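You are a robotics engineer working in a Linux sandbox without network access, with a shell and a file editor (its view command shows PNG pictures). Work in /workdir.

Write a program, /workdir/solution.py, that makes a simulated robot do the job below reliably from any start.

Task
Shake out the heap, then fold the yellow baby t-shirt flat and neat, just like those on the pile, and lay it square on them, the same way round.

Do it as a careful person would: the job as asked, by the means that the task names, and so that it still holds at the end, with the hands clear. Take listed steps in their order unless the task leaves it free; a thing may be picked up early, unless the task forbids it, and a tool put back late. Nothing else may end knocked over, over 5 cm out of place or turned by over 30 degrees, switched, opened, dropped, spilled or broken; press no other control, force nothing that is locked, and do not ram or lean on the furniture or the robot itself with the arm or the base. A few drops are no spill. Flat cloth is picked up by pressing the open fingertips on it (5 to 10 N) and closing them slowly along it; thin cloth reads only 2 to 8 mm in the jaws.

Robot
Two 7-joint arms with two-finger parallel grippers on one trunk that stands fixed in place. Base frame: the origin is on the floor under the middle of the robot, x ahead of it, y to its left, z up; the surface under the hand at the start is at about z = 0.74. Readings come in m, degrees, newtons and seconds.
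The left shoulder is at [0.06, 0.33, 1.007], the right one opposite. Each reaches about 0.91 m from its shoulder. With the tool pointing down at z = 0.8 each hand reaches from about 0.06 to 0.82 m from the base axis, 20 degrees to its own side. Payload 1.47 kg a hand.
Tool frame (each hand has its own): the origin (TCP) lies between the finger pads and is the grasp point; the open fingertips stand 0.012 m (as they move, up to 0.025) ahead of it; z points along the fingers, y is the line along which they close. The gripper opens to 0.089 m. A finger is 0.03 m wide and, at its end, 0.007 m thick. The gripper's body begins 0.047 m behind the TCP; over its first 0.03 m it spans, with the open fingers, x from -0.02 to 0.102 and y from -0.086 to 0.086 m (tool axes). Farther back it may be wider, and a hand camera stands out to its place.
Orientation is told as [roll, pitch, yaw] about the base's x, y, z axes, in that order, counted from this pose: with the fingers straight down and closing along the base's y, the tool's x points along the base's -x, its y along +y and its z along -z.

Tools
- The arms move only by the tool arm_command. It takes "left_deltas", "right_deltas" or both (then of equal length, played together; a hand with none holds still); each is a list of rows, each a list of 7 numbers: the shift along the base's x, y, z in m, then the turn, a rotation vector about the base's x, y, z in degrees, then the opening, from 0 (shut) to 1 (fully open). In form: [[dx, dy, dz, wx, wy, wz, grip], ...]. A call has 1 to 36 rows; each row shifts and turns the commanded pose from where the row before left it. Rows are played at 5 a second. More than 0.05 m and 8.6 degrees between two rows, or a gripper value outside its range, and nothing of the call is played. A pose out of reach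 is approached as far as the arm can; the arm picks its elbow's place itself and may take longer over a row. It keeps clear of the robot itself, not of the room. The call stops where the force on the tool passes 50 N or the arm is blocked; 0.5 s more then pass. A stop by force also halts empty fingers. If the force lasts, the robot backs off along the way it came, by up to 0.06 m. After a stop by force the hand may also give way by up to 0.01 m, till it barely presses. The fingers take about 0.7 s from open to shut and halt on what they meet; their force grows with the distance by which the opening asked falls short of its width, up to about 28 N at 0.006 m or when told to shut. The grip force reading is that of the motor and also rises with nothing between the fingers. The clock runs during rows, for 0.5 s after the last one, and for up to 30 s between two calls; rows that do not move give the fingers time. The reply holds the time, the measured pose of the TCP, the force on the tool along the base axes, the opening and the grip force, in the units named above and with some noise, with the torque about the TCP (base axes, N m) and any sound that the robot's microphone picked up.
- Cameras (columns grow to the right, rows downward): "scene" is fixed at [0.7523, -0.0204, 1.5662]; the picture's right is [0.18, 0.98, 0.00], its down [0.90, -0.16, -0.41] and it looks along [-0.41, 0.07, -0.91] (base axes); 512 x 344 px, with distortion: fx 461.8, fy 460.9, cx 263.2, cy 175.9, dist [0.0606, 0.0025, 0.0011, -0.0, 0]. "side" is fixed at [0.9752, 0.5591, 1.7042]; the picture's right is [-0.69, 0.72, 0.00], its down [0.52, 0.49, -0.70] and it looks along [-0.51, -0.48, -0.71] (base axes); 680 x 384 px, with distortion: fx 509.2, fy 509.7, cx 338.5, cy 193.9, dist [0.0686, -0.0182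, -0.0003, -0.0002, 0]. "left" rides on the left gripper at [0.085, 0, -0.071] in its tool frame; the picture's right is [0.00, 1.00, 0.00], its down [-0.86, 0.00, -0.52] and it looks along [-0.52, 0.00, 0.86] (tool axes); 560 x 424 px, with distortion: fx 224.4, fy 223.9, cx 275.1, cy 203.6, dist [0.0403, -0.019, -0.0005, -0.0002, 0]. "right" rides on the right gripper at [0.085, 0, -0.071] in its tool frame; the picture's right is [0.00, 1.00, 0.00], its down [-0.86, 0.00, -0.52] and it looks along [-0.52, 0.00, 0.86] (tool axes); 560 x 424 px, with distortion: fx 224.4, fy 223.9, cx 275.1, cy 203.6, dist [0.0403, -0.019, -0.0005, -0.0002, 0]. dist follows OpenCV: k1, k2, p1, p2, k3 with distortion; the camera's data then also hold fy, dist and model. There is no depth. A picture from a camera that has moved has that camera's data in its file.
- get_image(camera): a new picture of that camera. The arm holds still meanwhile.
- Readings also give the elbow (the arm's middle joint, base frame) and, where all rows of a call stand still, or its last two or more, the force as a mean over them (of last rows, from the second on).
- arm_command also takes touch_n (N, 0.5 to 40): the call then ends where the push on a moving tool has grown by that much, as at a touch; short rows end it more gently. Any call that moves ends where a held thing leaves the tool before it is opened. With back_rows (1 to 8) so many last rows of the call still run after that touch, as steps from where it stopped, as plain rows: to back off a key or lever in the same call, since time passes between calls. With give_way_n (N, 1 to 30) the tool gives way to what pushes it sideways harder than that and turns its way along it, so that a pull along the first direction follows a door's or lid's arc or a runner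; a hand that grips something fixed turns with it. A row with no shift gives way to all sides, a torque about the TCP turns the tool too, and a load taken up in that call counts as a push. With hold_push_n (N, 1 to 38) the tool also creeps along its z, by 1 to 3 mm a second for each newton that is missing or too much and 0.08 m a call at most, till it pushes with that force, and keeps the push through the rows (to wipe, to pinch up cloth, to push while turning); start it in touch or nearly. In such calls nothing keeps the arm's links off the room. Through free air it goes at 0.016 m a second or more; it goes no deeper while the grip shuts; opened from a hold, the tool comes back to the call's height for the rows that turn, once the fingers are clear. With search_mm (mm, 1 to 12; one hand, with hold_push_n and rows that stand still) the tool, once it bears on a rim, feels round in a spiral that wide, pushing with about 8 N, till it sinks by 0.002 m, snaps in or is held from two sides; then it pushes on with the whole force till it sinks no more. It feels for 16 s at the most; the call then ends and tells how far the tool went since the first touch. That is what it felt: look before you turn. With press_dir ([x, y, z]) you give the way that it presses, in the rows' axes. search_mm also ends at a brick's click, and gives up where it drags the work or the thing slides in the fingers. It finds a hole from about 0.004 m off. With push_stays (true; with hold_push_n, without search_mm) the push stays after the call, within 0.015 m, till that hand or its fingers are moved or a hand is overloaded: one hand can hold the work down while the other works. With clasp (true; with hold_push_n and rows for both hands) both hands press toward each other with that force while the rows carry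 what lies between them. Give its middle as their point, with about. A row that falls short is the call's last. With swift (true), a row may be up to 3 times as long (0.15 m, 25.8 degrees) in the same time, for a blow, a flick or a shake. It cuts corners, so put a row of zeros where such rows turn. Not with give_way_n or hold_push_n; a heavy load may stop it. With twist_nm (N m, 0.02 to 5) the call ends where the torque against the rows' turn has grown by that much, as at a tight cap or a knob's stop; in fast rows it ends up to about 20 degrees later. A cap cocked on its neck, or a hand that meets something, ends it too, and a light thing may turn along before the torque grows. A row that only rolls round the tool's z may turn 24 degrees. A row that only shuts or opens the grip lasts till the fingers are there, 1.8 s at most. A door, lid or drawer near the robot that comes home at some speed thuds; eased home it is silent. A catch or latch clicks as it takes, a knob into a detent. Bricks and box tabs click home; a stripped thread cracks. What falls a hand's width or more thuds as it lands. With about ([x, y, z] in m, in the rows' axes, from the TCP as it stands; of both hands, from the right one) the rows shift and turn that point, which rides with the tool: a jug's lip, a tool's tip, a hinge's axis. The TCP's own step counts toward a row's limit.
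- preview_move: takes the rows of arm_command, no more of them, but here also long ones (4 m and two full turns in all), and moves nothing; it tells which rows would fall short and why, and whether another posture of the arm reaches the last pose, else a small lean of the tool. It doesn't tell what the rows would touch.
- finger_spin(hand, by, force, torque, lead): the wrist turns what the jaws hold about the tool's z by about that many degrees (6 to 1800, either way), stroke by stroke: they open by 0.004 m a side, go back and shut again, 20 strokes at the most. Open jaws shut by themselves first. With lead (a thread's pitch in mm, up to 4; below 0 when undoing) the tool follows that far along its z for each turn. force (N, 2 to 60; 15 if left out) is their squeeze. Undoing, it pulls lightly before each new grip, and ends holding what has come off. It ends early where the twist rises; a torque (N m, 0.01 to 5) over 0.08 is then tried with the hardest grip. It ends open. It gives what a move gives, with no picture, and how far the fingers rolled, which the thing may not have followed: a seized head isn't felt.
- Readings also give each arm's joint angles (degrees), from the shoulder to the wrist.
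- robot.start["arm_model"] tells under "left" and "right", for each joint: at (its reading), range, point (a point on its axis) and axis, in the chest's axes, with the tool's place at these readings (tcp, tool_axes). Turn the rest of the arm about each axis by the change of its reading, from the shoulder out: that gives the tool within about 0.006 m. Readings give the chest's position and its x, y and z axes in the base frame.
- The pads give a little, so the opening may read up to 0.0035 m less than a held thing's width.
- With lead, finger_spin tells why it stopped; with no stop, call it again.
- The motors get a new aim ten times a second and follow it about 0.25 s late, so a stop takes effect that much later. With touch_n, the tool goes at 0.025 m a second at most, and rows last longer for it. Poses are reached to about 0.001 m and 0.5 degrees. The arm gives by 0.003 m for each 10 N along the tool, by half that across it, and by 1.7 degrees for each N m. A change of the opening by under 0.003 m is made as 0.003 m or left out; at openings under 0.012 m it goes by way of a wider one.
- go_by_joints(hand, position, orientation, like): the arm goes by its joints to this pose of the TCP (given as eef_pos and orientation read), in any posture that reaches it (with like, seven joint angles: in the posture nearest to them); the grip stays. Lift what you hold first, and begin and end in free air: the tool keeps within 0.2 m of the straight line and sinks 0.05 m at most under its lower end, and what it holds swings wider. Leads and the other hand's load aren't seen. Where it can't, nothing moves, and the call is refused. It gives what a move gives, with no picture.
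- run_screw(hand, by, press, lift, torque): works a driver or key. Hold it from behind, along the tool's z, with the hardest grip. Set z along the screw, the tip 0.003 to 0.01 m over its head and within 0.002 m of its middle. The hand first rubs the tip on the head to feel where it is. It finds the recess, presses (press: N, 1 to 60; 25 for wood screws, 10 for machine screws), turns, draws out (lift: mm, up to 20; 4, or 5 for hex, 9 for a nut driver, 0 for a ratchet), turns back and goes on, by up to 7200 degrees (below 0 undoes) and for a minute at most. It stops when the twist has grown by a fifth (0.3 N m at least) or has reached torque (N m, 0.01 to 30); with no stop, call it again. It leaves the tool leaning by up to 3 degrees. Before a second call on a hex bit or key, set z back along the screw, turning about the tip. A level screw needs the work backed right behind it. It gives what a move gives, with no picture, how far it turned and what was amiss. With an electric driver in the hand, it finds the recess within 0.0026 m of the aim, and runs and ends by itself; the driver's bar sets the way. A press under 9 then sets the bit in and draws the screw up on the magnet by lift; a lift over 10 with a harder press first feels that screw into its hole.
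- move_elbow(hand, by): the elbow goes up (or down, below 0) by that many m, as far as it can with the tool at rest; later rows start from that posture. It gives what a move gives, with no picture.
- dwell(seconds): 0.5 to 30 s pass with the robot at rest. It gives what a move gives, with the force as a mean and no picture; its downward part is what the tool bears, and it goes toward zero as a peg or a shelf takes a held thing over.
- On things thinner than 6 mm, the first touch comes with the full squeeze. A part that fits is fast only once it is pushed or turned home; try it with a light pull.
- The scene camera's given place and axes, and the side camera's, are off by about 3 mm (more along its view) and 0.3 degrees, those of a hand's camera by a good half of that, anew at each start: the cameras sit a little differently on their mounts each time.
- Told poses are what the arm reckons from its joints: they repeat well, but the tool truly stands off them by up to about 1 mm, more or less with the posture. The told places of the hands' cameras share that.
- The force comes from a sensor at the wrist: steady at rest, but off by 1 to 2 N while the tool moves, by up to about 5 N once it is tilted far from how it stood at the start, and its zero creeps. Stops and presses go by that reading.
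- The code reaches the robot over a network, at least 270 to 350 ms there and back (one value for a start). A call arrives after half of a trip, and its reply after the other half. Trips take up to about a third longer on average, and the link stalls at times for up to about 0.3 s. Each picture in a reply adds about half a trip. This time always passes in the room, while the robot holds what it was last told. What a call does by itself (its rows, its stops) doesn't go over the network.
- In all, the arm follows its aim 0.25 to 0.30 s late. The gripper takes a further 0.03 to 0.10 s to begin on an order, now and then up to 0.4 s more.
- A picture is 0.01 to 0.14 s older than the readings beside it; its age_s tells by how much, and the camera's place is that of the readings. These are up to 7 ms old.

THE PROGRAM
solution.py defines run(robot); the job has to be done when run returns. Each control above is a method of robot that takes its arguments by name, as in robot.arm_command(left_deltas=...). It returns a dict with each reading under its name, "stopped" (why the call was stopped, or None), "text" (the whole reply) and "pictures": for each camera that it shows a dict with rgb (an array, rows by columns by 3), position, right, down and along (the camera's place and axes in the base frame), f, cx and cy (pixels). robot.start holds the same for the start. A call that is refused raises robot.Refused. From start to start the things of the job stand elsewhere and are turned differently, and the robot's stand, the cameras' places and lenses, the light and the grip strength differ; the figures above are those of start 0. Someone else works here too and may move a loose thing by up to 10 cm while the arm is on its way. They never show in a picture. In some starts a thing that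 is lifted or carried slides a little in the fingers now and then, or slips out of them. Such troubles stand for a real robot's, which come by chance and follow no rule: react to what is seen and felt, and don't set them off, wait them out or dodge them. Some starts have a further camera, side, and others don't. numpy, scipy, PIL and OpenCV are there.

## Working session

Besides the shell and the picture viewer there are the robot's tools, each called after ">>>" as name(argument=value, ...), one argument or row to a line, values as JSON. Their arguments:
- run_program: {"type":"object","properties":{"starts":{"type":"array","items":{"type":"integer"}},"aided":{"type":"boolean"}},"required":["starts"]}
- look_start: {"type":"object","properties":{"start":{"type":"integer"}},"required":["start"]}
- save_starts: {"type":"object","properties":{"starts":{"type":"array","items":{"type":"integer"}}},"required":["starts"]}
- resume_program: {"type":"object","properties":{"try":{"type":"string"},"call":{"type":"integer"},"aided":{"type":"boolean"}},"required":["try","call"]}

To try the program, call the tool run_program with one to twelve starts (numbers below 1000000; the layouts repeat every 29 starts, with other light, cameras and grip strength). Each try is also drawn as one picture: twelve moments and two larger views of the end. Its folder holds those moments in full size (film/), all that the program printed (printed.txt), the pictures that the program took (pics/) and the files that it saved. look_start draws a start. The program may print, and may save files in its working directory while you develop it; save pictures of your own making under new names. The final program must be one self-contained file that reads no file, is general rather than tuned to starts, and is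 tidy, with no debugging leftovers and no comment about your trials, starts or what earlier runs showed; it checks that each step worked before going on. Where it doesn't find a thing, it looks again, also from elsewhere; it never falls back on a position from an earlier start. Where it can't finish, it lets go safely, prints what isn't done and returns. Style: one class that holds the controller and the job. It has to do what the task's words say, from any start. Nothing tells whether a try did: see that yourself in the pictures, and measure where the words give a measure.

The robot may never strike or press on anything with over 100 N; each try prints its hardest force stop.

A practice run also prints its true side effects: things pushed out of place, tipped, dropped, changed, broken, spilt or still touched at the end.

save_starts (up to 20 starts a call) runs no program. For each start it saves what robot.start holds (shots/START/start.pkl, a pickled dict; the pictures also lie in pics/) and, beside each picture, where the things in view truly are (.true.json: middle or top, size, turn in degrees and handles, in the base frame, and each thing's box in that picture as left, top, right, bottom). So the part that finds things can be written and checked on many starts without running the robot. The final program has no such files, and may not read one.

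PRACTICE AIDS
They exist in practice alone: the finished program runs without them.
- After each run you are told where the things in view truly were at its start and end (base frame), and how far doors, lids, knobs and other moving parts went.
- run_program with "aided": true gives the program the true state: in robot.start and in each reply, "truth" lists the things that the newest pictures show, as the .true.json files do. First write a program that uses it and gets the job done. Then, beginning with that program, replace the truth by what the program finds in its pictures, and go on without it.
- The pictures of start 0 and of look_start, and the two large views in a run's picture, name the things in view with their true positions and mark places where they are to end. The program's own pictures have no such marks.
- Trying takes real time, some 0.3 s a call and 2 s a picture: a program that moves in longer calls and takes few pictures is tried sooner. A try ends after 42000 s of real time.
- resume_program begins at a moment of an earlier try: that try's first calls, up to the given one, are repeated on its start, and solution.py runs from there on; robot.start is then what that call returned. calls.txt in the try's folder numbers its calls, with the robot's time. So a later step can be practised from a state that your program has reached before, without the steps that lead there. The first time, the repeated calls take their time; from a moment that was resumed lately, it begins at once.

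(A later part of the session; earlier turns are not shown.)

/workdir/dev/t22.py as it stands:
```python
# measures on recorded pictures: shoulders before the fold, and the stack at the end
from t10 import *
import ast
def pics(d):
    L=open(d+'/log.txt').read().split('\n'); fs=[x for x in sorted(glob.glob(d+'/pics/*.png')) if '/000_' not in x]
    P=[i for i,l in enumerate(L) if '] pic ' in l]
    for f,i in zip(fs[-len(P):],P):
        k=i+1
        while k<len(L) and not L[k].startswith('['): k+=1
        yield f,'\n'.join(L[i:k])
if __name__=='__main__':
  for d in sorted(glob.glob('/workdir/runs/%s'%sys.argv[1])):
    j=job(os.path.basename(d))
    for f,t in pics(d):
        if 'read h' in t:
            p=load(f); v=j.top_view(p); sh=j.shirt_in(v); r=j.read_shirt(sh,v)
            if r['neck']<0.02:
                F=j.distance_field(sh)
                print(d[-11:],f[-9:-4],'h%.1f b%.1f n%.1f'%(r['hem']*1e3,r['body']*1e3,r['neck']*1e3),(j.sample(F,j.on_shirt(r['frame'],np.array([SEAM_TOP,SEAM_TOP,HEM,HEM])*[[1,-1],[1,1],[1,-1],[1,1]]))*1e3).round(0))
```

```bash
cd /workdir/dev; sed -n 420,1100p core.py
```

```text
    @staticmethod
    def pixels(picture, points):
        offset = points - picture["position"]
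        depth = np.maximum(offset @ picture["along"], 1e-3)
        x, y = offset @ picture["right"] / depth, offset @ picture["down"] / depth
        k1, k2, p1, p2, k3 = picture.get("dist", np.zeros(5))
        r2 = np.minimum(x * x + y * y, 3.0)
        scale = 1 + r2 * (k1 + r2 * (k2 + r2 * k3))
        u = x * scale + 2 * p1 * x * y + p2 * (r2 + 2 * x * x)
        v = y * scale + p1 * (r2 + 2 * y * y) + 2 * p2 * x * y
        return picture["f"] * u + picture["cx"], picture.get("fy", picture["f"]) * v + picture["cy"]

    def top_view(self, picture, height=CLOTH_Z):
        """Sort what a hand camera shows above its fingertips by colour, on a level plane."""
        rgb = picture["rgb"][:int(picture["cy"] + 0.11 * picture["f"])]
        logs = np.log(cv2.GaussianBlur(rgb.astype(np.float32), (0, 0), 0.7) + 6)
        colour = np.dstack([logs[..., 0] - logs[..., 1], logs[..., 1] - logs[..., 2], logs[..., 1]])
        greys = colour[(abs(colour[..., 0]) < 0.25) & (abs(colour[..., 1]) < 0.25) & (colour[..., 2] > 4.2)]
        if len(greys) < 500:
            raise RuntimeError("the table is not in the picture")
        for radius in (0.12, 0.06, 0.04):
            grey = np.median(greys, axis=0)
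            greys = greys[np.linalg.norm((greys - grey)[:, :2], axis=1) < radius]
        u, v = self.pixels(picture, np.dstack([GRID, np.full(GRID.shape[:2], height)]))
        seen = (u > 1) & (u < rgb.shape[1] - 2) & (v > 1) & (v < rgb.shape[0] - 2)
        flat = cv2.remap(colour - grey, u.astype(np.float32), v.astype(np.float32), cv2.INTER_LINEAR)
        red, yellow, light = np.moveaxis(flat, 2, 0)
        cloth = seen & (yellow > 0.19) & (red < 0.38 * yellow) & (light > -1.3)
        cloth = ndimage.binary_opening(cloth, iterations=1)
        pink = seen & (red > 0.16) & (red > 1.1 * yellow) & ndimage.binary_dilation(cloth, iterations=12)
        cloth = ndimage.binary_fill_holes(ndimage.binary_closing(cloth | pink, iterations=2))
        return dict(eye=np.array(picture["position"]), seen=seen, cloth=cloth, red=red, yellow=yellow, light=light,
                    table=seen & (np.hypot(red, yellow) < 0.08) & (light > -0.6),
                    wood=seen & ~cloth & (red > 0.07) & (red > 0.42 * yellow),
                    pink=pink)

    def look(self, hand, point, height, camera_side=(1.0, 0.0), lean=14):
        """Bring a hand's camera over a point, the other hand out of the way, and take a picture."""
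        yaw, tilt = self.yaw_for(hand, point, camera_side), self.lean(np.array(camera_side), lean)
        at = np.array([*point, TABLE_Z + height]) - self.axes(yaw, tilt) @ CAMERA_AT
        ways = {hand: [dict(at=at, yaw=yaw, tilt=tilt, grip=1.0)]}
        if OTHER[hand] not in self.holding:
            ways[OTHER[hand]] = self.parking(OTHER[hand])
        self.travel({name: way + [dict(rows=1)] for name, way in ways.items()})
        return self.picture(hand)

    def picture(self, hand):
        return self.robot.get_image(camera=hand)["pictures"][hand]

    @staticmethod
    def blobs(mask, least_area):
        labels, count = ndimage.label(mask)
        areas = np.bincount(labels.ravel())[1:] * CELL ** 2
        return [labels == index + 1 for index in np.argsort(-areas) if areas[index] >= least_area]

    @staticmethod
    def sample(field, points):
        return ndimage.map_coordinates(field, np.moveaxis((points - GRID_ORIGIN) / CELL, -1, 0), order=1, mode="nearest")

    @staticmethod
    def distance_field(mask):
        """Distance from the outline: negative inside, positive outside."""
        outside = ndimage.distance_transform_edt(~mask) - 0.5
        inside = ndimage.distance_transform_edt(mask) - 0.5
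        return CELL * np.where(mask, -inside, outside)

    @staticmethod
    def along_line(corners, spacing=0.01):
        corners = np.asarray(corners, float)
        return np.vstack([np.linspace(a, b, max(2, int(np.linalg.norm(b - a) / spacing)), endpoint=False)
                          for a, b in zip(corners, corners[1:])] + [corners[-1:]])

    def nearer_hand(self, point):
        return min(SIDE, key=lambda hand: np.linalg.norm(point - SHOULDER[hand][:2]))

    # ------------------------------------------------------------------ survey

    def find_pile(self, view):
        """The yellow thing that has a rim of wood all round it."""
        for blob in self.blobs(view["cloth"], 0.012):
            rim = ndimage.binary_dilation(blob, iterations=5) & ~blob & view["seen"]
            if view["wood"][rim].mean() > 0.4 and view["pink"][blob].any():
                return blob
        return None

    def find_print(self, view, cloth):
        """Where the pink flower is, and the way to the collar: the blue flower is on its left."""
        inner = ndimage.binary_erosion(cloth, iterations=6)
        blue = GRID[inner & (view["yellow"] < 0.15) & (view["red"] < 0.1)]
        pink = GRID[inner & view["pink"]]
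        if len(blue) == 0 or len(pink) == 0:
            return None
        return np.median(pink, axis=0), self.left_of(np.median(pink, axis=0) - np.median(blue, axis=0))

    def measure_pile(self, near):
        """Look straight down on the pile: its board, middle and heading."""
        for _ in range(3):
            picture = self.look(self.nearer_hand(near), near, 0.42)
            view = self.top_view(picture, TABLE_Z + 0.04)
            pile = self.find_pile(view)
            if pile is None:
                return False
            last, near = near, GRID[pile].mean(axis=0)
            if np.linalg.norm(near - last) < 0.035:
                break
        low = self.top_view(picture, TABLE_Z + 0.009)
        stacks = self.blobs(ndimage.binary_opening(low["seen"] & ~low["table"], iterations=3), 0.02)
        if not stacks:
            return False
        stack = max(stacks, key=lambda blob: (blob & pile).sum())
        self.board = cv2.boxPoints(cv2.minAreaRect(GRID[stack].astype(np.float32) * 1000)) / 1000
        flowers = self.find_print(view, pile)
        if flowers is None:
            return False
        rough = flowers[1]
        up = max((self.unit(self.board[i] - self.board[i - 1]) for i in range(4)), key=lambda d: d @ rough)
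        axes = np.array([up, self.left_of(up)])
        low_ends, high_ends = np.percentile(GRID[pile] @ axes.T, [0.3, 99.7], axis=0)
        self.pile = np.array([*((low_ends + high_ends) / 2 @ axes), self.angle(up)])
        return True

    def locate_board(self, picture):
        """The pile's frame in which the board's outline best parts wood from table, and how well it does."""
        view = self.top_view(picture, TABLE_Z + 0.009)
        rings = [(ndimage.gaussian_filter(view[name].astype(np.float32), 1.5), scale)
                 for name, scale in (("cloth", 0.5), ("wood", 0.95), ("table", 1.03))]
        outline = self.along_line(self.in_frame(self.pile, np.vstack([self.board, self.board[:1]])), 0.012)

        def best(frame, shifts, turns):
            shifts = np.stack(np.meshgrid(shifts, shifts), axis=-1).reshape(-1, 1, 2)
            trials = []
            for turn in turns:
                cloth, wood, table = (self.sample(field, shifts + self.on_shirt(frame + [0, 0, turn], outline * scale))
                                      for field, scale in rings)
                fit = (wood * table).mean(axis=1) * cloth.mean(axis=1)
                trials.append((fit.max(), frame + [*shifts[fit.argmax(), 0], turn]))
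            return max(trials, key=lambda trial: trial[0])

        _, frame = best(self.pile, np.arange(-0.115, 0.116, 0.005), range(-30, 31, 3))
        return best(frame, np.arange(-0.005, 0.0051, 0.001), np.arange(-3, 3.1, 0.5))

    def follow_pile(self, picture, least=0.0):
        """Take note, and tell, if the board has moved since the pile was measured."""
        fit, frame = self.locate_board(picture)
        board = self.on_shirt(frame, self.in_frame(self.pile, self.board))
        moved = fit > 0.2 and np.linalg.norm(board - self.board, axis=1).max() > least
        if moved:
            self.pile, self.board = frame, board
        return moved

    def find_edges(self, views):
        """The table's straight edges, as (outward normal, offset)."""
        border, normals = [], []
        for view in views:
            top = view["table"] | ndimage.binary_dilation(view["cloth"], iterations=6) | (self.room(GRID)[1] < 0.02)
            top = ndimage.binary_opening(ndimage.binary_closing(top, iterations=2), iterations=4)
            line = top & ~ndimage.binary_erosion(top) & ndimage.binary_erosion(view["seen"], iterations=8)
            slope = np.dstack(np.gradient(ndimage.gaussian_filter(top.astype(float), 3)))[line]
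            border.append(GRID[line])
            normals.append(-slope / np.linalg.norm(slope, axis=1, keepdims=True).clip(1e-9))
        border, normals = np.vstack(border), np.vstack(normals)

        def best_line(degrees):
            normal = self.heading(degrees)
            facing = (normals @ normal > 0.95) & ((border - self.pile[:2]) @ normal > 0.08)
            offsets = np.sort(border[facing] @ normal)
            support = np.searchsorted(offsets, offsets + 0.005) - np.arange(len(offsets))
            return (support.max(), normal, offsets[support.argmax()] + 0.003) if len(offsets) else (0, normal, 0)

        lines = max(([best_line(turn + quarter) for quarter in (0, 90, 180, 270)] for turn in np.arange(-45, 45, 0.5)),
                    key=lambda four: sum(line[0] for line in four))
        self.ahead = lines[0][1]
        self.edges = [(normal, offset) for support, normal, offset in lines if support * CELL > 0.12]

    def room(self, points):
        """How far points lie from the table's edges, and from the board."""
        edge = np.min([offset - points @ normal for normal, offset in self.edges] + [np.ones(points.shape[:-1])], axis=0)
        middle = self.board.mean(axis=0)
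        sides = [(self.board[i] + self.board[i - 1]) / 2 - middle for i in range(2)]
        beyond = np.stack([abs((points - middle) @ self.unit(side)) - np.linalg.norm(side) for side in sides], -1)
        return edge, np.linalg.norm(beyond.clip(0), axis=-1) + beyond.max(axis=-1).clip(None, 0)

    def choose_spot(self):
        """The middle of the place, between the table's edge and the board, where the shirt has most room."""
        across = self.left_of(self.ahead)
        depth = max([0.52] + [0.225 - offset for normal, offset in self.edges if normal @ self.ahead < -0.9])
        spots = depth * self.ahead + np.arange(-0.3, 0.3, 0.005)[:, None] * across
        area = np.array([a * self.ahead + b * across for a in np.linspace(-0.15, 0.15, 7)
                         for b in np.linspace(-0.18, 0.18, 9)])
        edge, board = self.room(spots[:, None] + area)
        clearance = np.minimum(edge.min(axis=1) + 0.015, board.min(axis=1)).clip(None, 0.05)
        self.spot = spots[(clearance - 0.1 * abs(spots[:, 1])).argmax()]

    def survey(self):
        views = []
        for point in ([0.50, -0.15], [0.50, -0.35], [0.35, -0.15], [0.50, 0.25]):
            point = np.array(point)
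            views.append(self.top_view(self.look(self.nearer_hand(point), point, 0.48)))
            pile = self.find_pile(views[-1])
            if pile is not None and self.measure_pile(GRID[pile].mean(axis=0) * 0.92 + point * 0.08):
                break
        else:
            raise RuntimeError("the pile was not found")
        point = np.array([0.39, self.pile[1] + 0.4])
        views.append(self.top_view(self.look(self.nearer_hand(point), point, 0.48)))
        self.find_edges(views)
        self.choose_spot()

    def shirt_in(self, view):
        """The largest yellow thing that is not the pile."""
        at_pile_top = GRID + (view["eye"][:2] - GRID) * (PILE_Z - CLOTH_Z) / (view["eye"][2] - CLOTH_Z)
        loose = view["cloth"] & (self.room(GRID)[1] > -0.008) & (self.room(at_pile_top)[1] > -0.008)
        blobs = self.blobs(ndimage.binary_opening(loose, iterations=2), 0.004)
        if not blobs:
            return None
        return loose & ndimage.binary_dilation(blobs[0], iterations=4)

    def find_shirt(self):
        """Look until the whole shirt is in view; returns its mask, or None, and the view."""
        point, height = self.spot - 0.02 * self.ahead, 0.48
        elsewhere = [self.spot + shift for shift in ([0, 0.2], [0.15, 0], [-0.1, 0], [0, -0.2])]
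        for attempt in range(6):
            picture = self.look(self.nearer_hand(point), point, height)
            if self.follow_pile(picture, 0.025):
                self.choose_spot()
            view = self.top_view(picture)
            shirt = self.shirt_in(view)
            if shirt is None:
                point, height = elsewhere[attempt % 4], 0.5
                continue
            if view["seen"][ndimage.binary_dilation(shirt, iterations=4)].all() or attempt >= 2:
                return shirt, view
            point, height = (GRID[shirt].min(axis=0) + GRID[shirt].max(axis=0)) / 2, min(height + 0.05, 0.52)
        return None, view

    # --------------------------------------------------------------- unfolding

    def misfit(self, field, frame, corners):
        """Signed distances of a line of the flat shirt from the outline that is seen."""
        return self.sample(field, self.on_shirt(frame, self.along_line(corners)))

    def fit_hem(self, field):
        """The frame, turned about as the shirt was last laid, in which its lower part best fits the outline; and the misfit."""
        lower = [(0.13, 0.128), HEM, (0.0, -HEM[1]), (0.13, -0.128)]
        line = self.along_line(lower)
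        inner = np.array([(u, v) for u in (0.03, 0.08, 0.13) for v in (-0.1, -0.05, 0, 0.05, 0.1)])
        outer = np.array([(u, v) for u in (0.0, 0.015, 0.03, 0.05) for v in (-0.15, 0.15)])
        border = GRID[(field > -CELL) & (field < 0)][::2]
        trials = []
        for degrees in self.angle(self.to_collar) + np.arange(-40, 41, 4):
            turned = [self.on_shirt(np.array([0, 0, degrees]), points) for points in (line, inner, outer)]
            on, within, beside = [self.sample(field, border[:, None] + points) for points in turned]
            cost = sum(miss.clip(0, 0.025).mean(axis=1) for miss in (abs(on), within + 0.01, 0.01 - beside))
            trials.append((cost.min(), *border[cost.argmin()], degrees))
        frame = optimize.least_squares(lambda frame: self.misfit(field, frame, lower), min(trials)[1:],
                                       loss="soft_l1", f_scale=0.003, x_scale=[0.01, 0.01, 3]).x
        return frame, abs(self.misfit(field, frame, lower)).mean()

    def rim(self, shirt):
        """The points of the outline, and how blunt it is at each: 0.25 at a square corner, 0.5 along a straight edge."""
        points = GRID[shirt & ~ndimage.binary_erosion(shirt)]
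        return points, self.sample(ndimage.gaussian_filter(shirt.astype(float), 0.022 / CELL), points).clip(0.25)
< truncated lines 263-430 >
...bs(misfits(frame)).mean(),
                    corners=self.sample(field, corners).max())

    def next_step(self, seen, steps):
        """What to do with the shirt as it lies, after the steps taken since it was last a heap."""
        lays, opened = steps.count("lay"), seen["neck"] < 0.025
        crosswise = self.heading(seen["frame"][2]) @ self.heading(265) > 0.9
        flat = seen["body"] < 0.0045 and seen["neck"] < 0.007
        if flat and crosswise and not seen["face_up"] and (seen["corners"] < 0.012 or lays >= 2):
            return "fold"
        if seen["hem"] < (0.006 if opened else 0.0045) and (steps or opened):
            if seen["face_up"]:
                return "turn" if not crosswise and steps.count("turn") < 3 else "heap"
            return "lay" if lays < (4 if opened else 2) else "heap"
        if not steps or lays:
            return "heap"
        if "cuffs" not in steps and self.find_cuffs(seen["shirt"]):
            return "cuffs"
        return "heap" if "turn" in steps else "turn"

    def lay_flat(self):
        """Work on the shirt until it lies flat and face down; returns its reading."""
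        steps = []
        for attempt in range(30):
            if self.state["time"] > TIME_LIMIT:
                break
            shirt, view = self.find_shirt()
            if shirt is None and not self.carried:
                raise RuntimeError("the shirt was not found")
            seen = None if shirt is None else self.read_shirt(shirt, view)
            step = "heap" if shirt is None else self.next_step(seen, steps)
            if step == "fold":
                return seen
            try:
                if step == "heap":
                    steps = []
                    self.pick_up(shirt, 70 * attempt)
                    self.shake_out(3 if attempt or self.carried else 2)
                    self.spread(-self.ahead)
                steps.append(step)
                if step == "cuffs":
                    self.pinch(self.pair(*self.find_cuffs(shirt)))
                    self.spread(-self.ahead)
                if step == "turn":
                    self.pinch(self.pair(*self.find_ends(shirt)))
                    self.spread(-np.sign(self.to_collar @ self.ahead) * self.ahead)
                if step == "lay":
                    self.lay_by_hem(seen["frame"])
            except RuntimeError as mishap:
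                self.let_go(mishap)
        raise RuntimeError("the shirt could not be laid flat")

    def let_go(self, reason):
        """After a mishap: put whatever is still held down on the free part of the table, and clear the hands."""
        print("Starting over:", reason)
        held = [hand for hand in self.holding if self.state[hand + "_finger_gap"] > HELD_GAP and self.position(hand)[2] > 0.80]
        keeper = min(held, key=lambda hand: np.linalg.norm(self.position(hand)[:2] - self.spot), default=None)
        self.holding = set()
        for hand in SIDE:
            with contextlib.suppress(RuntimeError, self.robot.Refused):
                if hand != keeper:
                    self.move({hand: [dict(grip=0.5, rows=3), dict(by=[0, 0, 0.07 * (self.position(hand)[2] < 0.95)])]})
        with contextlib.suppress(RuntimeError, self.robot.Refused):
            if keeper:
                self.holding = {keeper}
                self.travel({keeper: [dict(at=[*self.spot, TABLE_Z + 0.42], tilt="reach")], OTHER[keeper]: self.parking(OTHER[keeper])})
                self.move({keeper: [dict(at=[*self.spot, TABLE_Z + 0.10], tilt="reach")]})
                self.release([keeper], 0.06)
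        self.holding = set()

    # ----------------------------------------------------------------- folding

    def pinch_side(self, seen, side):
        """Pinch the hem corner and the cuff of one side; returns the shirt coordinates of what each hand holds."""
        up = self.heading(seen["frame"][2])
        points = self.in_frame(seen["frame"], GRID[seen["shirt"]]) * [1, side]
        sleeve, hem = points[points[:, 0] > CUFF_LOW[0] + 0.02], points[abs(points[:, 0] - 0.02) < 0.012]
        if len(sleeve) == 0 or len(hem) == 0:
            raise RuntimeError("the shirt has shifted")
        cuff = sleeve[sleeve[:, 1] > sleeve[:, 1].max() - 0.02]
        edges = {"left": (0.02, hem[:, 1].max() - 0.007, -up, 0.036),
                 "right": (cuff[:, 0].mean(), cuff[:, 1].max() - 0.012, up, 0.045)}
        self.pinch({hand: (self.on_shirt(seen["frame"], (u, v * side)), camera_side, gap)
                    for hand, (u, v, camera_side, gap) in edges.items()}, drift=-side * self.left_of(up))
        return {hand: np.array([u, v - gap / 2]) for hand, (u, v, _, gap) in edges.items()}

    def swing_over(self, landings, top, slant):
        """Carry pinched edges in an arc to their landing points."""
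        ways = {}
        for hand, landing in landings.items():
            start, first_tilt = self.fingertips(hand), self.pose(hand)[4:6]
            travel = landing - start[:2]
            end = np.array([*landing, top])
            tilt = self.slanted(hand, end, travel, slant)
            ways[hand] = []
            for share in np.linspace(0, 1, 9)[1:]:
                tips = start + (end - start) * (1 - np.cos(np.pi * share)) / 2
                tips[2] += max(0.4 * np.linalg.norm(travel), 0.02) * np.sin(np.pi * share)
                ways[hand].append(dict(tips=tips, tilt=first_tilt + (tilt - first_tilt) * share))
        self.move(ways, step=0.03)

    def fold_side(self, seen, side, line):
        """Fold one side and its sleeve in over the back, at a distance from the shirt's middle and a little less at the hem.
        The sleeve is held on to, and drawn in further, until the fold is seen to lie on its line."""
        frame, held = seen["frame"], self.pinch_side(seen, side)
        inwards = -side * self.left_of(self.heading(frame[2]))
        lines = {"left": line - 0.011, "right": line + 0.008}
        self.swing_over({hand: self.on_shirt(frame, (u, (2 * lines[hand] - v) * side)) for hand, (u, v) in held.items()},
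                        CLOTH_Z + 0.012, 45)
        self.release(["left"], 0.025, 0.02 * inwards)
        for _ in range(2):
            picture = self.look("left", self.on_shirt(frame, (0.07, 0.11 * side)), 0.30, -side * inwards)
            view = self.top_view(picture, TABLE_Z + 0.006)
            points = self.in_frame(frame, GRID[view["cloth"] & (self.room(GRID)[1] > 0)]) * [1, side]
            excess = np.median(self.side_edges(points[points[:, 1] < 0.2], 0.20, 0.285)[1]) - line
            if excess < 0.004:
                break
            pull = inwards * min(excess, 0.025)
            tips = self.fingertips("right")
            self.move({"right": [dict(tips=point, tilt=self.slanted("right", point, inwards, 45), rows=2)
                                 for point in (tips + [*pull, 0.008], tips + [*(2 * pull), 0])]})
        self.release(["right"], 0.025, 0.02 * inwards)

    def fold_in_half(self, frame, hem_middle, top_middle, width):
        """Fold the hem up to the shoulders, a hand on each of its corners."""
        up, heading, width = self.heading(frame[2]), frame[2] + 180, max(width - 0.032, 0.126)
        start, landing = self.on_shirt(frame, [(0.02, hem_middle), (0.292, top_middle)])
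        plans = []
        for near in SIDE:
            grasps = self.edge_grasps(start - 0.014 * up, up, width, 0.04, near)
            arc = [self.hold_edge(start + (landing - start) * (1 - np.cos(np.pi * share)) / 2,
                                  CLOTH_Z + 0.018 * share + 0.11 * np.sin(np.pi * share), heading, 35 * share, width, near)
                   for share in np.linspace(0, 1, 9)[1:]]
            plans.append((self.plan_pinch(grasps, either_way=False)[0] + arc[-1][1], grasps, [point for point, _ in arc]))
        _, grasps, arc = min(plans, key=lambda plan: plan[0])
        self.pinch(grasps, CLOTH_Z + 0.004, up, either_way=False)
        self.move_both(arc, step=0.03)
        self.release(SIDE, 0.025, 0.015 * up)

    def look_at_fold(self, frame, middle, height):
        """The cloth as it lies after a fold: its mask, and its points in shirt coordinates."""
        near = self.on_shirt(frame, (middle, 0))
        shirt = self.shirt_in(self.top_view(self.look(self.nearer_hand(near), near, 0.38), TABLE_Z + height))
        if shirt is None:
            raise RuntimeError("the shirt is not where it was folded")
        return shirt, self.in_frame(frame, GRID[shirt])

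    @staticmethod
    def side_edges(points, first, last):
        """Where the right and the left edge lie, at places along the shirt."""
        slices = [points[abs(points[:, 0] - u) < 0.004, 1] for u in np.arange(first, last, 0.01)]
        if min(map(len, slices)) == 0:
            raise RuntimeError("the shirt has bunched up")
        return np.array([(v.min(), v.max()) for v in slices]).T

    def fold(self, seen):
        """Fold the sides in and the hem up; returns the folded edge's middle, the way to the collar and the width."""
        frame, line = seen["frame"], 0.081
        for side in (-1, 1):
            self.fold_side(seen, side, line)
            seen["shirt"], points = self.look_at_fold(frame, MIDDLE[0], 0.006)
            right, left = self.side_edges(points, 0.025, 0.285)
            wanted = np.linspace(0.072, 0.081, len(left))
            if abs((left if side > 0 else -right) - wanted).max() > 0.022:
                raise RuntimeError("a side is not folded straight")
            line = np.clip(0.162 + np.median(right[-9:]), 0.077, 0.085)
        if abs(left - right - 2 * wanted).max() > 0.024:
            raise RuntimeError("the shirt is not folded to its width")
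        self.fold_in_half(frame, (left[0] + right[0]) / 2, (left[-1] + right[-1]) / 2, left[0] - right[0])
        _, points = self.look_at_fold(frame, 0.245, 0.012)
        low, high = np.percentile(points, [0.5, 99.5], axis=0)
        if abs(high - low - PACKET).max() > 0.024 or len(points) * CELL ** 2 < 0.8 * np.prod(high - low):
            raise RuntimeError("the folded shirt is not square")
        right, left = np.median(self.side_edges(points, low[0] + 0.02, low[0] + 0.05), axis=1) + [0.015, -0.015]
        corners = self.on_shirt(frame, [(points[abs(points[:, 1] - v) < 0.006, 0].min(), v) for v in (right, left)])
        return corners.mean(axis=0), self.left_of(self.unit(corners[0] - corners[1])), left - right

    # ---------------------------------------------------------------- stacking

    def over_pile(self):
        """The places (middle, height, heading, slant) of the folded edge that draw the hanging packet onto the pile."""
        way = self.heading(self.pile[2])
        end = self.pile[:2] - 0.060 * way
        slant = np.interp(end[0], [0.32, 0.46], [15, 40])
        return [(end + ahead * way, PILE_Z + height, self.pile[2], slant * share)
                for ahead, height, share in ((0.15, 0.19, 0), (0.15, 0.155, 0), (0.11, 0.12, 0.2), (0.06, 0.07, 0.5),
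                                             (0.02, 0.035, 0.9), (0, 0.02, 1))]

    def carry_to_pile(self, fold, up, width):
        """Pinch the corners of the folded edge, let the packet hang, and draw it face up onto the pile."""
        self.follow_pile(self.look("right", self.pile[:2], 0.42))
        heading = self.pile[2] + (self.angle(-up) - self.pile[2] + 180) % 360 - 180
        width = max(width, 0.13)
        self.pinch(self.edge_grasps(fold + 0.012 * up, up, width, 0.05), CLOTH_Z + 0.008, 0.5 * up, either_way=False)
        self.carried = True
        over, height = self.over_pile()[0][:2]
        way = [(fold + ahead * up, TABLE_Z + rise, heading + turned * (self.pile[2] - heading), 0)
               for ahead, rise, turned in ((0.05, 0.09, 0.03), (0.11, 0.16, 0.13), (0.14, 0.23, 0.33))]
        way += [(way[-1][0] * (1 - share) + over * share, height, np.interp(share, [0, 0.7], [way[-1][2], self.pile[2]]), 0)
                for share in np.linspace(0, 1, 7)[1:]]
        self.move_both([self.hold_edge(*place, width)[0] for place in way], step=0.03)
        self.follow_pile(self.picture("right"), 0.015)
        self.move_both([self.hold_edge(*place, width)[0] for place in self.over_pile()], step=0.02)
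        self.release(SIDE, 0.03, -0.03 * self.heading(self.pile[2]))

    def pat_down(self):
        """Press the shirt flat with the open fingertips, from the folded edge towards the collar."""
        for place in (-0.065, -0.04, 0.015):
            point, way = self.on_shirt(self.pile, (place, 0)), self.heading(self.pile[2])
            above = dict(tips=np.array([*point, PILE_Z + 0.055]), yaw=self.yaw_for("right", point, way), tilt=(0, 0), grip=1.0)
            self.travel({"right": [above], "left": self.parking("left")})
            self.move({"right": [dict(by=[0, 0, -0.06])]}, touch_n=4.0)
            self.move({"right": [above]})

    def flaw_in_stack(self):
        """What is wrong with the shirt on the pile, if anything."""
        picture = self.look("right", self.pile[:2], 0.42)
        self.follow_pile(picture)
        view = self.top_view(picture, PILE_Z + 0.015)
        on_board = self.room(GRID)[1] < 0
        stack = max(self.blobs(view["cloth"], 0.01), key=lambda blob: (blob & on_board).sum(), default=None)
        flowers = None if stack is None else self.find_print(view, stack)
        if flowers is None:
            return "the shirt's front does not show on the pile"
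        points, pink = self.in_frame(self.pile, GRID[stack]), self.in_frame(self.pile, flowers[0])
        beyond = abs(np.percentile(points, [0.3, 99.7], axis=0)) - PACKET / 2
        askew = (self.angle(flowers[1]) - self.pile[2] - FLOWER_SLOPE + 180) % 360 - 180
        self.verdict = beyond, pink - FLOWER, askew
        if beyond.mean() < -0.007:
            return "the shirt does not cover the pile"
        if abs(beyond).max() > 0.018 or abs(pink - FLOWER).max() > 0.02 or abs(askew) > 11:
            return "the shirt does not lie square on the pile"
        right, left = self.side_edges(points, -0.06, 0.061)
        back, _ = self.side_edges(points[:, ::-1], -0.05, 0.051)
        self.verdict += ([edge.max() - np.median(edge) for edge in (-right, left, -back)],)
        if max(edge.max() - np.median(edge) for edge in (-right, left, -back)) > 0.011:
            return "a part of the folded shirt sticks out"
        return None

    # --------------------------------------------------------------------- job

    def run(self):
        undone = "the shirt is not laid flat, folded or on the pile"
        for _ in range(6):
            try:
                if self.spot is None:
                    self.survey()
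                undone = "the shirt is not folded or on the pile"
                self.carry_to_pile(*self.fold(self.lay_flat()))
                self.pat_down()
                undone = self.flaw_in_stack()
                if undone is None or self.state["time"] > TIME_LIMIT - TIME_TO_REDO:
```

```bash
cd /workdir/dev; sed -n 680,852p core.py; echo ......; sed -n 1095,1110p core.py
```

```text
        points = GRID[shirt & ~ndimage.binary_erosion(shirt)]
        return points, self.sample(ndimage.gaussian_filter(shirt.astype(float), 0.022 / CELL), points).clip(0.25)

    def grasp_at(self, shirt, end, direction=0):
        """A grasp just inside a point of the outline and off the board: where, which way the end points, and the opening."""
        points = GRID[shirt]
        outwards = self.unit(end - points[np.linalg.norm(points - end, axis=1) < 0.05].mean(axis=0))
        places = end - np.arange(0.019, 0.04, 0.003)[:, None] * outwards
        return places[self.room(places)[1].clip(None, 0.022).argmax()], self.unit(outwards + direction), 0.052

    def tip(self, shirt, direction, sharpness=0.05):
        """A grasp on the outermost end of the cloth in a direction, with a liking for sharp corners."""
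        rim, bluntness = self.rim(shirt)
        return self.grasp_at(shirt, rim[(rim @ direction - sharpness * bluntness).argmax()], direction)

    def shake(self, direction=(0, 0)):
        """Jerk the hanging cloth down and up, flapping it along a direction."""
        jerk = np.array([*np.multiply(direction, 0.06), -0.08])
        self.move({hand: [dict(by=jerk), {}, dict(by=-jerk), {}] * 2 + [{}] for hand in self.holding}, step=0.15)

    def hang_and_trail(self, hand):
        """Shake the cloth out from one hand, then trail it over the table towards that hand's side."""
        side = self.left_of(self.ahead) * SIDE[hand]
        start = self.spot - 0.12 * side
        here = self.position(hand)
        top = np.array([*self.spot, TABLE_Z + 0.54])
        self.travel({hand: [dict(at=[*(here[:2] + self.spot) / 2, TABLE_Z + 0.25], tilt="reach"),
                            dict(at=top, tilt="reach", yaw=self.yaw_for(hand, top, side))],
                     OTHER[hand]: self.parking(OTHER[hand])[-1:]}, step=0.07)
        self.shake()
        self.move({hand: [dict(at=[*start, TABLE_Z + 0.46], tilt="reach"), {},
                          dict(at=[*(start + 0.17 * side), TABLE_Z + 0.27], tilt="reach"),
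                          dict(at=[*(start + 0.35 * side), TABLE_Z + 0.15], tilt=(0, 0))]})

    def take_far_end(self, hand, sharpness):
        """With the free hand, pinch the end of the cloth that trails farthest from the holding one."""
        side = self.left_of(self.ahead) * SIDE[hand]
        for _ in range(2):
            shirt = self.shirt_in(self.top_view(self.look(hand, self.spot + 0.08 * side, 0.34, side, 4)))
            if shirt is not None:
                return self.pinch({hand: self.tip(shirt, side, sharpness)})
            self.move({OTHER[hand]: [dict(by=[*0.03 * side, -0.07])]})
        raise RuntimeError("the trailing cloth was not found")

    def pull_taut(self, widest):
        """Part the hands until the cloth between them is taut; returns how wide it is then held."""
        span = self.fingertips("left") - self.fingertips("right")
        stretch = np.clip((widest - np.linalg.norm(span)) / 2, 0.002, 0.11)
        self.move({hand: [dict(by=self.unit(span) * side * stretch)] for hand, side in SIDE.items()}, touch_n=1.8)
        self.move({hand: [dict(by=self.unit(span) * side * -0.003)] for hand, side in SIDE.items()})
        return np.linalg.norm(self.fingertips("left") - self.fingertips("right"))

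    def spread(self, towards):
        """Lift the shirt by the two ends that are held, stretch it, shake it and draw it out towards or away from the robot."""
        left, right = self.fingertips("left")[:2], self.fingertips("right")[:2]
        width, across = max(np.linalg.norm(left - right) - 0.02, 0.2), self.left_of(self.ahead)
        turn = (self.angle(across) - self.angle(left - right) + 180) % 360 - 180

        def held_at(middle, height, askew=0):
            half = self.heading(self.angle(across) - askew) * width / 2
            return {hand: dict(tips=np.array([*(middle + side * half), TABLE_Z + height]), tilt="reach")
                    for hand, side in SIDE.items()}

        way = [held_at((left + right) / 2 * rest + (self.spot - 0.04 * self.ahead) * (1 - rest), height, askew * turn)
               for rest, height, askew in ((0.5, 0.15, 0.9), (0.15, 0.30, 0.45), (0, 0.44, 0))]
        for hand, side in SIDE.items():
            now, yaw = self.pose(hand)[3], self.yaw_for(hand, way[-1][hand]["tips"], across * side)
            yaw -= 180 * side * ((yaw - now - turn) * side > 120)
            way[1][hand]["yaw"], way[2][hand]["yaw"] = now + 0.55 * (yaw - now), yaw
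        self.move_both(way, step=0.06)
        width = self.pull_taut(0.45)
        self.shake(towards)
        self.move_both([held_at(self.spot + drawn * towards, height) for drawn, height in
                        ((-0.14, 0.275), (-0.14, 0.275), (-0.015, 0.125), (0.09, 0.03), (0.13, 0.014))])
        self.release(SIDE, 0.03, 0.015 * towards)
        self.to_collar = towards

    def lay_by_hem(self, frame):
        """Shake the shirt from the corners of its hem, turn it and draw it out flat to the left, with the same face up."""
        first = (frame[2] - 90) % 360 - 90
        near, facing, last = ("left", 0, 86) if first < 115 else ("right", 180, 90)
        last += self.angle(self.ahead)
        middle = self.spot - [np.clip(0.25 * self.spot[1], 0.02, 0.05), np.clip(0.4 * self.spot[1], -0.015, self.room(self.spot)[1] - 0.19)]
        hem, width = self.on_shirt(frame, (0.014, 0)), 0.216
        self.pinch(self.edge_grasps(hem, -self.heading(first), width, 0.045, near), either_way=False)

        aloft, way = self.spot - 0.04 * self.ahead, self.heading(last)
        self.move_both([self.hold_edge(hem * rest + aloft * (1 - rest), TABLE_Z + height, facing + askew * (first - facing), 0,
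                                       width - 0.005, near)[0]
                        for rest, height, askew in ((0.5, 0.15, 0.9), (0.15, 0.30, 0.45), (0, 0.42, 0))], step=0.06)
        width = self.pull_taut(0.25)
        self.shake(way)
        start, end = middle - 0.18 * way, middle + 0.15 * way
        places = [(aloft + share * (start - aloft), 0.42 - 0.05 * share, facing + share * (last - facing), 0)
                  for share in (0.25, 0.5, 0.75, 1)]
        places += [(start, 0.345, last, 0), (start + 0.16 * way, 0.16, last, 0), (end - 0.03 * way, 0.03, last, -25), (end, 0.014, last, -25)]
        self.move_both([self.hold_edge(place, TABLE_Z + height, heading, slant, width, near)[0]
                        for place, height, heading, slant in places])
        self.release(SIDE, 0.03, 0.015 * way)
        self.to_collar = -way

    def pair(self, first, second):
        """Give each of two grasps to the hand on its side."""
        if (first[0] - second[0]) @ self.left_of(self.ahead) < 0:
            first, second = second, first
        return {"left": first, "right": second}

    def pick_up(self, shirt, turn):
        """Pinch an outer end of the heap; if none shows beside the board, the shirt lies on the pile."""
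        if shirt is None:
            self.pinch({"right": (self.on_shirt(self.pile, 0.07 * self.heading(35 + turn)), self.ahead, 0.035)}, PILE_Z + 0.02)
            hand = "right"
        else:
            points = GRID[shirt]
            outermost = points[np.linalg.norm(points - points.mean(axis=0), axis=1).argmax()]
            tips = [self.tip(shirt, self.heading(self.angle(outermost - points.mean(axis=0)) + turn + more))
                    for more in range(0, 360, 45)]
            grasp = max(tips, key=lambda tip: min(*self.room(tip[0]), 0.035))
            hand = self.nearer_hand(grasp[0])
            self.pinch({hand: grasp})
        self.move({hand: [dict(by=[0, 0, 0.12], tilt="reach")]})

    def shake_out(self, passes):
        """Pass the shirt from hand to hand by its farthest end, which leads to its two cuffs."""
        hand, = self.holding
        for to_go in reversed(range(passes)):
            self.hang_and_trail(hand)
            self.take_far_end(OTHER[hand], 0.3 if to_go else 0.1)
            if to_go:
                self.release([hand], 0.07)
            hand = OTHER[hand]

    def find_ends(self, shirt):
        """Grasps on the two ends by which the shirt was last spread."""
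        return [self.tip(shirt, self.unit(self.left_of(self.to_collar) * side + 0.4 * self.to_collar)) for side in (1, -1)]

    def find_cuffs(self, shirt):
        """A shirt spread by a cuff and a corner of its hem may show its other cuff: grasps on the two cuffs, or None."""
        ends = self.find_ends(shirt)
        rim, bluntness = self.rim(shirt)
        detour = sum(np.linalg.norm(rim - end[0], axis=1) for end in ends)
        free = self.grasp_at(shirt, rim[(detour - 0.5 * rim @ self.to_collar - 0.3 * bluntness).argmax()])
        distances = [np.linalg.norm(end[0] - free[0]) for end in ends]
        if min(distances) < 0.08 or max(distances) < 0.27:
            return None
        return free, ends[np.argmax(distances)]

    def shows_lines(self, view, field, frame):
        """Whether thin dark lines cross the middle of the shirt."""
        strip = self.on_shirt(frame, np.stack(np.mgrid[0.09:0.27:CELL, -0.024:0.024:CELL], axis=-1))
        light = self.sample(view["light"], strip)
        lines = (ndimage.grey_closing(light, 5) - light) * (self.sample(field, strip) < -0.006)
        return np.median(lines.max(axis=0)) > 0.06

    def read_shirt(self, shirt, view):
        """Fit the flat shirt to what is seen: its frame, how far its outline is off, and whether it lies face up.
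        If its top has flopped over, a shirt that lies face up shows its lettering or its nape, but no flower."""
        field = self.distance_field(shirt)
        frame, hem = self.fit_hem(field)
        parts = [np.array(part) * [1, side] for part in ([SEAM_TOP, COLLAR, NAPE], [(0.17, ARMPIT[1]), HEM, (0, 0)]) for side in (1, -1)]

        def misfits(frame, count=4):
            return np.concatenate([self.misfit(field, frame, part) for part in parts[:count]])

        if abs(misfits(frame, 2)).mean() < 0.015:
            frame = optimize.least_squares(misfits, frame, loss="soft_l1", f_scale=0.003, x_scale=[0.01, 0.01, 3]).x
        neck, flower = abs(misfits(frame, 2)).mean(), (view["pink"] & shirt).sum() * CELL ** 2
        face_up = flower > 1e-4 if neck < 0.04 else flower < 3e-4 and self.shows_lines(view, field, frame)
        corners = self.on_shirt(frame, [(u, v * side) for u, v in (HEM, SEAM_TOP) for side in (1, -1)])
        return dict(shirt=shirt, frame=frame, face_up=face_up, hem=hem, neck=neck, body=abs(misfits(frame)).mean(),
                    corners=self.sample(field, corners).max())

    def next_step(self, seen, steps):
......
                    self.survey()
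                undone = "the shirt is not folded or on the pile"
                self.carry_to_pile(*self.fold(self.lay_flat()))
                self.pat_down()
                undone = self.flaw_in_stack()
                if undone is None or self.state["time"] > TIME_LIMIT - TIME_TO_REDO:
                    break
                print("Starting over:", undone)
            except (RuntimeError, self.robot.Refused) as mishap:
                self.let_go(mishap)
        with contextlib.suppress(RuntimeError, self.robot.Refused):
            self.travel({hand: self.parking(hand) for hand in SIDE})
        print("Not done: " + undone if undone else "The shirt lies folded on the pile.")
```

```bash
cd /workdir/dev; cat t24.py; cat hooks.py; cat exp.py; cat mk.sh; cat steps.sh; sh steps.sh '026_*' | cut -c1-200 | head -120
```

```text
from t22 import *
from multiprocessing import Pool
def one(d):
    j=job(os.path.basename(d)); last=None; out=[]; away=False
    for f,t in pics(d):
        if 'read h' not in t: continue
        step=t.split('STEP ')[1].split()[0] if 'STEP' in t else None
        new=os.path.basename(d)>'026'
        away=new and last=='turn' and not away
        if last in('heap','cuffs') or (new and last=='turn'):
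            j.to_collar=j.ahead*(1 if away else -1); v=j.top_view(load(f)); sh=j.shirt_in(v); r=j.read_shirt(sh,v); fr=r['frame']; F=j.distance_field(sh)
            if r['hem']<0.008:
                strip=j.on_shirt(fr,np.stack(np.mgrid[0.09:0.27:CELL,-0.024:0.024:CELL],axis=-1)); light=j.sample(v['light'],strip)
                lines=(ndimage.grey_closing(light,5)-light)*(j.sample(F,strip)<-0.006)
                g=j.on_shirt(fr,np.stack(np.mgrid[0.28:0.04:-0.001,0.09:-0.09:-0.001],axis=-1)); p=load(f)
                u,w=j.pixels(p,np.dstack([g,np.full(g.shape[:2],CLOTH_Z)])); im=cv2.remap(np.ascontiguousarray(p['rgb'][:,:,::-1]),u.astype('f4'),w.astype('f4'),cv2.INTER_CUBIC)
                out.append((r['face_up'],np.median(lines.max(axis=0)),'%s h%.0f f%.1f l%.0f u%d'%(d[-11:].replace('start','').strip('/')[1:],r['hem']*1e3,(v['pink']&sh).sum()*CELL**2*1e4,1e3*np.median(lines.max(axis=0)),r['face_up']),im))
        last=step
    return out
if __name__=='__main__':
    from mont import montage
    R=sorted(sum(Pool(4).map(one,sorted(glob.glob('/workdir/runs/'+sys.argv[1]))),[]),key=lambda r:r[:2])
    ims=[]; print([r[2] for r in R if r[1]<0.088])
    for r in R:
        im=r[3].copy(); cv2.putText(im,r[2],(1,232),0,0.38,(0,0,0),1); ims.append(im)
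    ims+=[ims[0]*0]*(-len(ims)%10)
    cv2.imwrite('/workdir/viz/a.jpg',np.vstack([np.hstack(ims[i:i+10]) for i in range(0,len(ims),10)]),[1,92])


# ======================= development hooks =======================
import time, pickle, traceback, os, json
WALL=8400
class Watchdog(Exception): pass
class Logged:
    def __init__(s, robot):
        s._r=robot; s.start=robot.start; s.Refused=robot.Refused; s.t0=time.time(); s.n=0; s.f=open('log.txt','a'); s.truth=robot.start.get('truth'); s.job=None
    def say(s,*a): print(*a,file=s.f,flush=True)
    def __getattr__(s,name):
        def call(**kw):
            if time.time()-s.t0>WALL or s.n>520: raise Watchdog()
            r=getattr(s._r,name)(**kw); s.n+=1
            if r.get('truth'): s.truth=r['truth']
            who='/'.join(f.name for f in traceback.extract_stack()[-5:-1] if f.name not in('move','move_both','run','<module>','call'))
            if name=='get_image':
                y=[t for t in (r.get('truth') or []) if t['name'].startswith('yellow')]
                s.say('[%d] pic'%s.n,kw['camera'],*([{k:y[0].get(k) for k in('centre','own_corners','neck','lies_open','top_z')}] if y else []))
            elif 'time' in r:
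                s.say('[%d] %s w%.0f t%.1f'%(s.n,who,time.time()-s.t0,r['time']),
                  *['%s %s %s F%s g%.4f j%s'%(h[0].upper(),np.round(r[h+'_eef_pos'],3).tolist(),np.round(r[h+'_orientation']).astype(int).tolist(),r[h+'_wrist_force'],r[h+'_finger_gap'],[round(r[h+'_joint angles'][i]) for i in(0,2,4,6)]) for h in SIDE])
                for l in r['text'].split('\n'):
                    if not any(l.startswith(k) for k in('time','left_','right_','chest','left joints','right joints')) and 'as much as was asked' not in l: s.say('    !',l)
            return r
        return call
class Dev(ShirtFolder):
    def __init__(s,robot):
        robot=Logged(robot)
        if 'time' not in robot.start: robot.start=robot.dwell(seconds=0.5)
        super().__init__(robot); s.say=robot.say; s.last=None
    def look(s,*a,**k):
        s.last=super().look(*a,**k); return s.last
    def snap(s,cam='side'):
        if cam in s.robot._r.start.get('pictures',{}) or True:
            try: return s.robot.get_image(camera=cam)['pictures'][cam]
            except Exception as e: s.say('no picture',e)
    def draw(s,tag,lines=(),points=(),mask=None,centre=None,half=0.27,z=CLOTH_Z,pic=None):
        res=0.001; c=s.spot if centre is None else centre; pic=pic or s.last
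        n=int(2*half/res); g=np.stack(np.mgrid[:n,:n],-1)*-res+c+half
        u,v=s.pixels(pic,np.dstack([g,np.full((n,n),z)]))
        im=cv2.remap(np.ascontiguousarray(pic['rgb'][:,:,::-1]),u.astype(np.float32),v.astype(np.float32),cv2.INTER_CUBIC)
        px=lambda p:np.round((c+half-np.asarray(p))/res)[...,::-1].astype(np.int32)
        if mask is not None:
            for q in px(GRID[mask&~ndimage.binary_erosion(mask)]): cv2.circle(im,tuple(map(int,q)),0,(0,200,0))
        for l in lines: cv2.polylines(im,[px(l)],False,(255,0,0),1)
        for nrm,off in s.edges: cv2.polylines(im,[px([nrm*off+s.left_of(nrm)*k for k in(-2,2)])],False,(255,255,0),1)
        if s.board is not None: cv2.polylines(im,[px(s.board)],True,(255,255,0),1)
        for q in points: cv2.circle(im,tuple(map(int,px(q))),4,(0,0,255),1)
        cv2.putText(im,tag,(4,n-8),0,0.5,(0,0,0),1)
        cv2.imwrite('v%03d_%s.jpg'%(s.robot.n,tag.split()[0]),im)
    def outline(s,frame):
        h=np.array([HEM,ARMPIT,CUFF_LOW,CUFF_TOP,SEAM_TOP,COLLAR,NAPE]); return s.on_shirt(frame,np.vstack([h,h[::-1]*[1,-1],h[:1]]))
    def read_shirt(s,shirt,view):
        r=super().read_shirt(shirt,view)
        t='read h%.1f b%.1f n%.1f up%d'%(r['hem']*1e3,r['body']*1e3,r['neck']*1e3,r['face_up'])
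        s.say('   ',t,r['frame'].round(3).tolist()); s.draw(t,[s.outline(r['frame'])],mask=shirt); return r
    def pinch(s,grasps,*a,**k):
        s.say('    pinch',{h:[np.round(x,3).tolist() for x in g if x is not None] for h,g in grasps.items()})
        s.draw('pinch',[[g[0]+s.left_of(g[1])*g[2]*k/2 for k in(-1,1)] for g in grasps.values() if g[1] is not None],[g[0] for g in grasps.values()])
        return super().pinch(grasps,*a,**k)
    def next_step(s,seen,steps):
        r=super().next_step(seen,steps); s.say('    STEP',r,'t%.0f'%s.state['time']); return r
    def let_go(s,reason):
        s.say('    LETGO',reason,'@','/'.join(f.name for f in traceback.extract_tb(reason.__traceback__))); return super().let_go(reason)
    def survey(s):
        super().survey()
        t=[t for t in (s.robot._r.start.get('truth') or []) if t['name'].startswith('folded')]
        s.say('    survey pile',s.pile.round(3),'true',[(x['centre'],x['yaw']+90) for x in t if x['centre'][2]>.77],'spot',s.spot.round(3),'edges',[(round(s.angle(n)),round(o,3)) for n,o in s.edges])
        s.save()
    def save(s):
        pickle.dump({k:getattr(s,k) for k in('edges','board','spot','ahead','pile')},open('survey.pkl','wb'))
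    def load(s,run):
        s.__dict__.update(pickle.load(open('/workdir/runs/%s/survey.pkl'%run,'rb'))); s.save()
    def show(s,tag,p=None,h=0.33,z=0.752,half=0.2):
        p=s.spot if p is None else p
        pic=s.look(s.nearer_hand(p),p,h); s.draw(tag,centre=p,half=half,z=z); return pic
    def shot(s,tag,cam):
        p=s.snap(cam)
        if p is not None: cv2.imwrite('v%03d_%s_%s.jpg'%(s.robot.n,tag,cam),p['rgb'][:,:,::-1])
    def oblique(s,tag,p,z=0.76,side=None):
        hand=s.nearer_hand(p); d=s.unit(p-SHOULDER[hand][:2]) if side is None else side
        tilt=s.lean(d,75); yaw=s.yaw_for(hand,p,d)
        tilt=s.lean(-d,25); yaw=s.yaw_for(hand,p,d)
        at=np.array([*(p+0.17*d),z+0.135])-s.axes(yaw,tilt)@CAMERA_AT
        at[2]=max(at[2],z+0.075)
        s.move({hand:[dict(at=at,yaw=yaw,tilt=tilt,grip=1.0),{}]},step=0.1); s.shot(tag,hand)
        s.move({hand:[dict(by=[0,0,0.08])]})
class Dev2(Dev):
    def look_at_fold(s,frame,middle,height):
        shirt,pts=super().look_at_fold(frame,middle,height)
        lo,hi=np.percentile(pts,[0.5,99.5],axis=0)
        s.draw('fold',centre=s.on_shirt(frame,(middle,0)),half=0.22,z=TABLE_Z+height)
        s.say('    fold u',lo[0].round(3),hi[0].round(3),'size',(hi-lo).round(3),'fill %.2f'%(len(pts)*CELL**2/np.prod(hi-lo)),'widths',[np.round([pts[abs(pts[:,0]-u)<.004,1].min(),pts[abs(pts[:,0]-u)<.004,1].max()],3).tolist() for u in np.linspace(lo[0]+.02,hi[0]-.04,4)])
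        return shirt,pts
    def locate_board(s,p):
        fit,f=super().locate_board(p); s.say('    board fit %.2f'%fit,(f-s.pile).round(3))
        if s.holding: cv2.imwrite('v%03d_hang.jpg'%s.robot.n,p['rgb'][:,:,::-1])
        return fit,f
    def flaw_in_stack(s,real=True):
        s.verdict=[]; r=super().flaw_in_stack()
        s.say('    verdict',*[np.round(np.array(x)*(1 if k==2 else 1e3)).astype(int).tolist() for k,x in enumerate(s.verdict)],r)
        s.draw('end' if real else 'mid',[s.on_shirt(s.pile,np.array([[1,1],[1,-1],[-1,-1],[-1,1]])*PACKET/2)],centre=s.pile[:2],half=0.14,z=PILE_Z+0.015)
        s.say('    truth',[t for t in s.robot.truth or [] if t['name'].startswith('yellow')])
        if real and r and s.state['time']<330: return r
        return None
    def pat_down(s):
        s.flaw_in_stack(False); super().pat_down()
def run(robot):
    j=Dev2(robot); n=int(os.getcwd().split('start')[-1].split('_')[0].split('/')[0])
    j.redo=0
    try: j.run()
    except Exception as e:
        j.say(traceback.format_exc()); print('ERR',repr(e))
cd /workdir; cat dev/core.py dev/hooks.py dev/${1:-exp}.py > solution.py; python3 -m py_compile solution.py && date
for d in /workdir/runs/$1; do echo -n "${d##*start}:"; grep -h -E "read h|STEP|LETGO" $d/log.txt | awk '/read h/{r=$2" "$3" "$4" "$5" "int($NF)} /STEP/{printf "%s>%s %s| ", r,$2,$3} /LETGO/{printf "LETGO %s %s %s %s| ",$3,$4,$5,$6}' | cut -d'|' -f2-; done
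12: h3.1 b27.5 n89.2 up1 -175>turn t90| h2.3 b22.2 n72.2 up0 1>lay t132| h2.3 b2.3 n1.6 up0 -86>fold t176| 
20: h10.5 b49.7 n145.2 up0 174>cuffs t90| h2.3 b26.9 n88.4 up1 171>turn t120| h1.8 b20.3 n66.8 up0 -10>lay t151| h2.5 b2.4 n2.1 up0 -95>fold t187| 
28: h12.4 b33.7 n84.9 up0 -193>cuffs t100| h3.2 b26.7 n85.2 up1 -183>turn t130| h2.9 b22.3 n70.0 up0 0>lay t171| h1.2 b1.3 n1.5 up0 -94>fold t209| 
34: h2.9 b25.5 n82.2 up1 -179>turn t92| h2.2 b19.7 n64.0 up0 2>lay t132| h1.8 b1.6 n1.2 up0 -91>fold t172| 
35: h5.4 b42.3 n131.1 up0 197>turn t90| h11.4 b58.7 n169.9 up1 -26>heap t119| h1.9 b33.9 n112.5 up1 181>turn t235| h1.1 b33.4 n110.0 up0 -10>lay t271| h1.5 b2.1 n3.4 up0 -92>fold t311| 
37: h11.8 b52.2 n154.7 up0 -182>cuffs t101| h9.1 b66.0 n196.2 up0 -198>turn t131| h2.3 b17.0 n54.4 up1 -1>turn t167| h2.4 b23.7 n77.1 up1 -175>turn t204| h2.4 b22.6 n73.7 up1 0>heap t234| h7.8 b47.9 n
38: h12.2 b39.3 n106.7 up0 -164>cuffs t98| h2.5 b26.8 n86.5 up0 -169>lay t133| h2.0 b1.8 n1.2 up0 -88>fold t170| 
40: h11.3 b49.6 n146.5 up0 -173>cuffs t95| h1.1 b26.1 n87.8 up0 -169>lay t125| h1.8 b1.7 n1.7 up0 -89>fold t164| 
45: h2.1 b25.0 n82.6 up1 173>turn t105| h2.7 b21.2 n68.1 up0 -5>lay t139| h1.0 b1.2 n1.6 up0 -97>fold t177| 
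46: h2.5 b26.0 n84.9 up1 173>turn t94| h1.9 b22.3 n73.7 up0 -7>lay t124| h1.4 b3.1 n4.6 up0 -96>fold t158| 
47: h2.5 b23.1 n74.3 up1 -181>turn t91| h2.2 b22.5 n73.7 up1 3>turn t119| h2.5 b21.0 n67.7 up1 -184>turn t153| h2.1 b19.4 n63.1 up1 1>heap t189| h12.4 b36.4 n94.1 up0 -191>cuffs t307| h1.3 b25.1 n83.4
7: h3.1 b28.6 n92.8 up1 177>turn t95| h2.0 b23.0 n75.5 up0 0>lay t129| h2.0 b3.3 n4.6 up0 -90>fold t170| 
```

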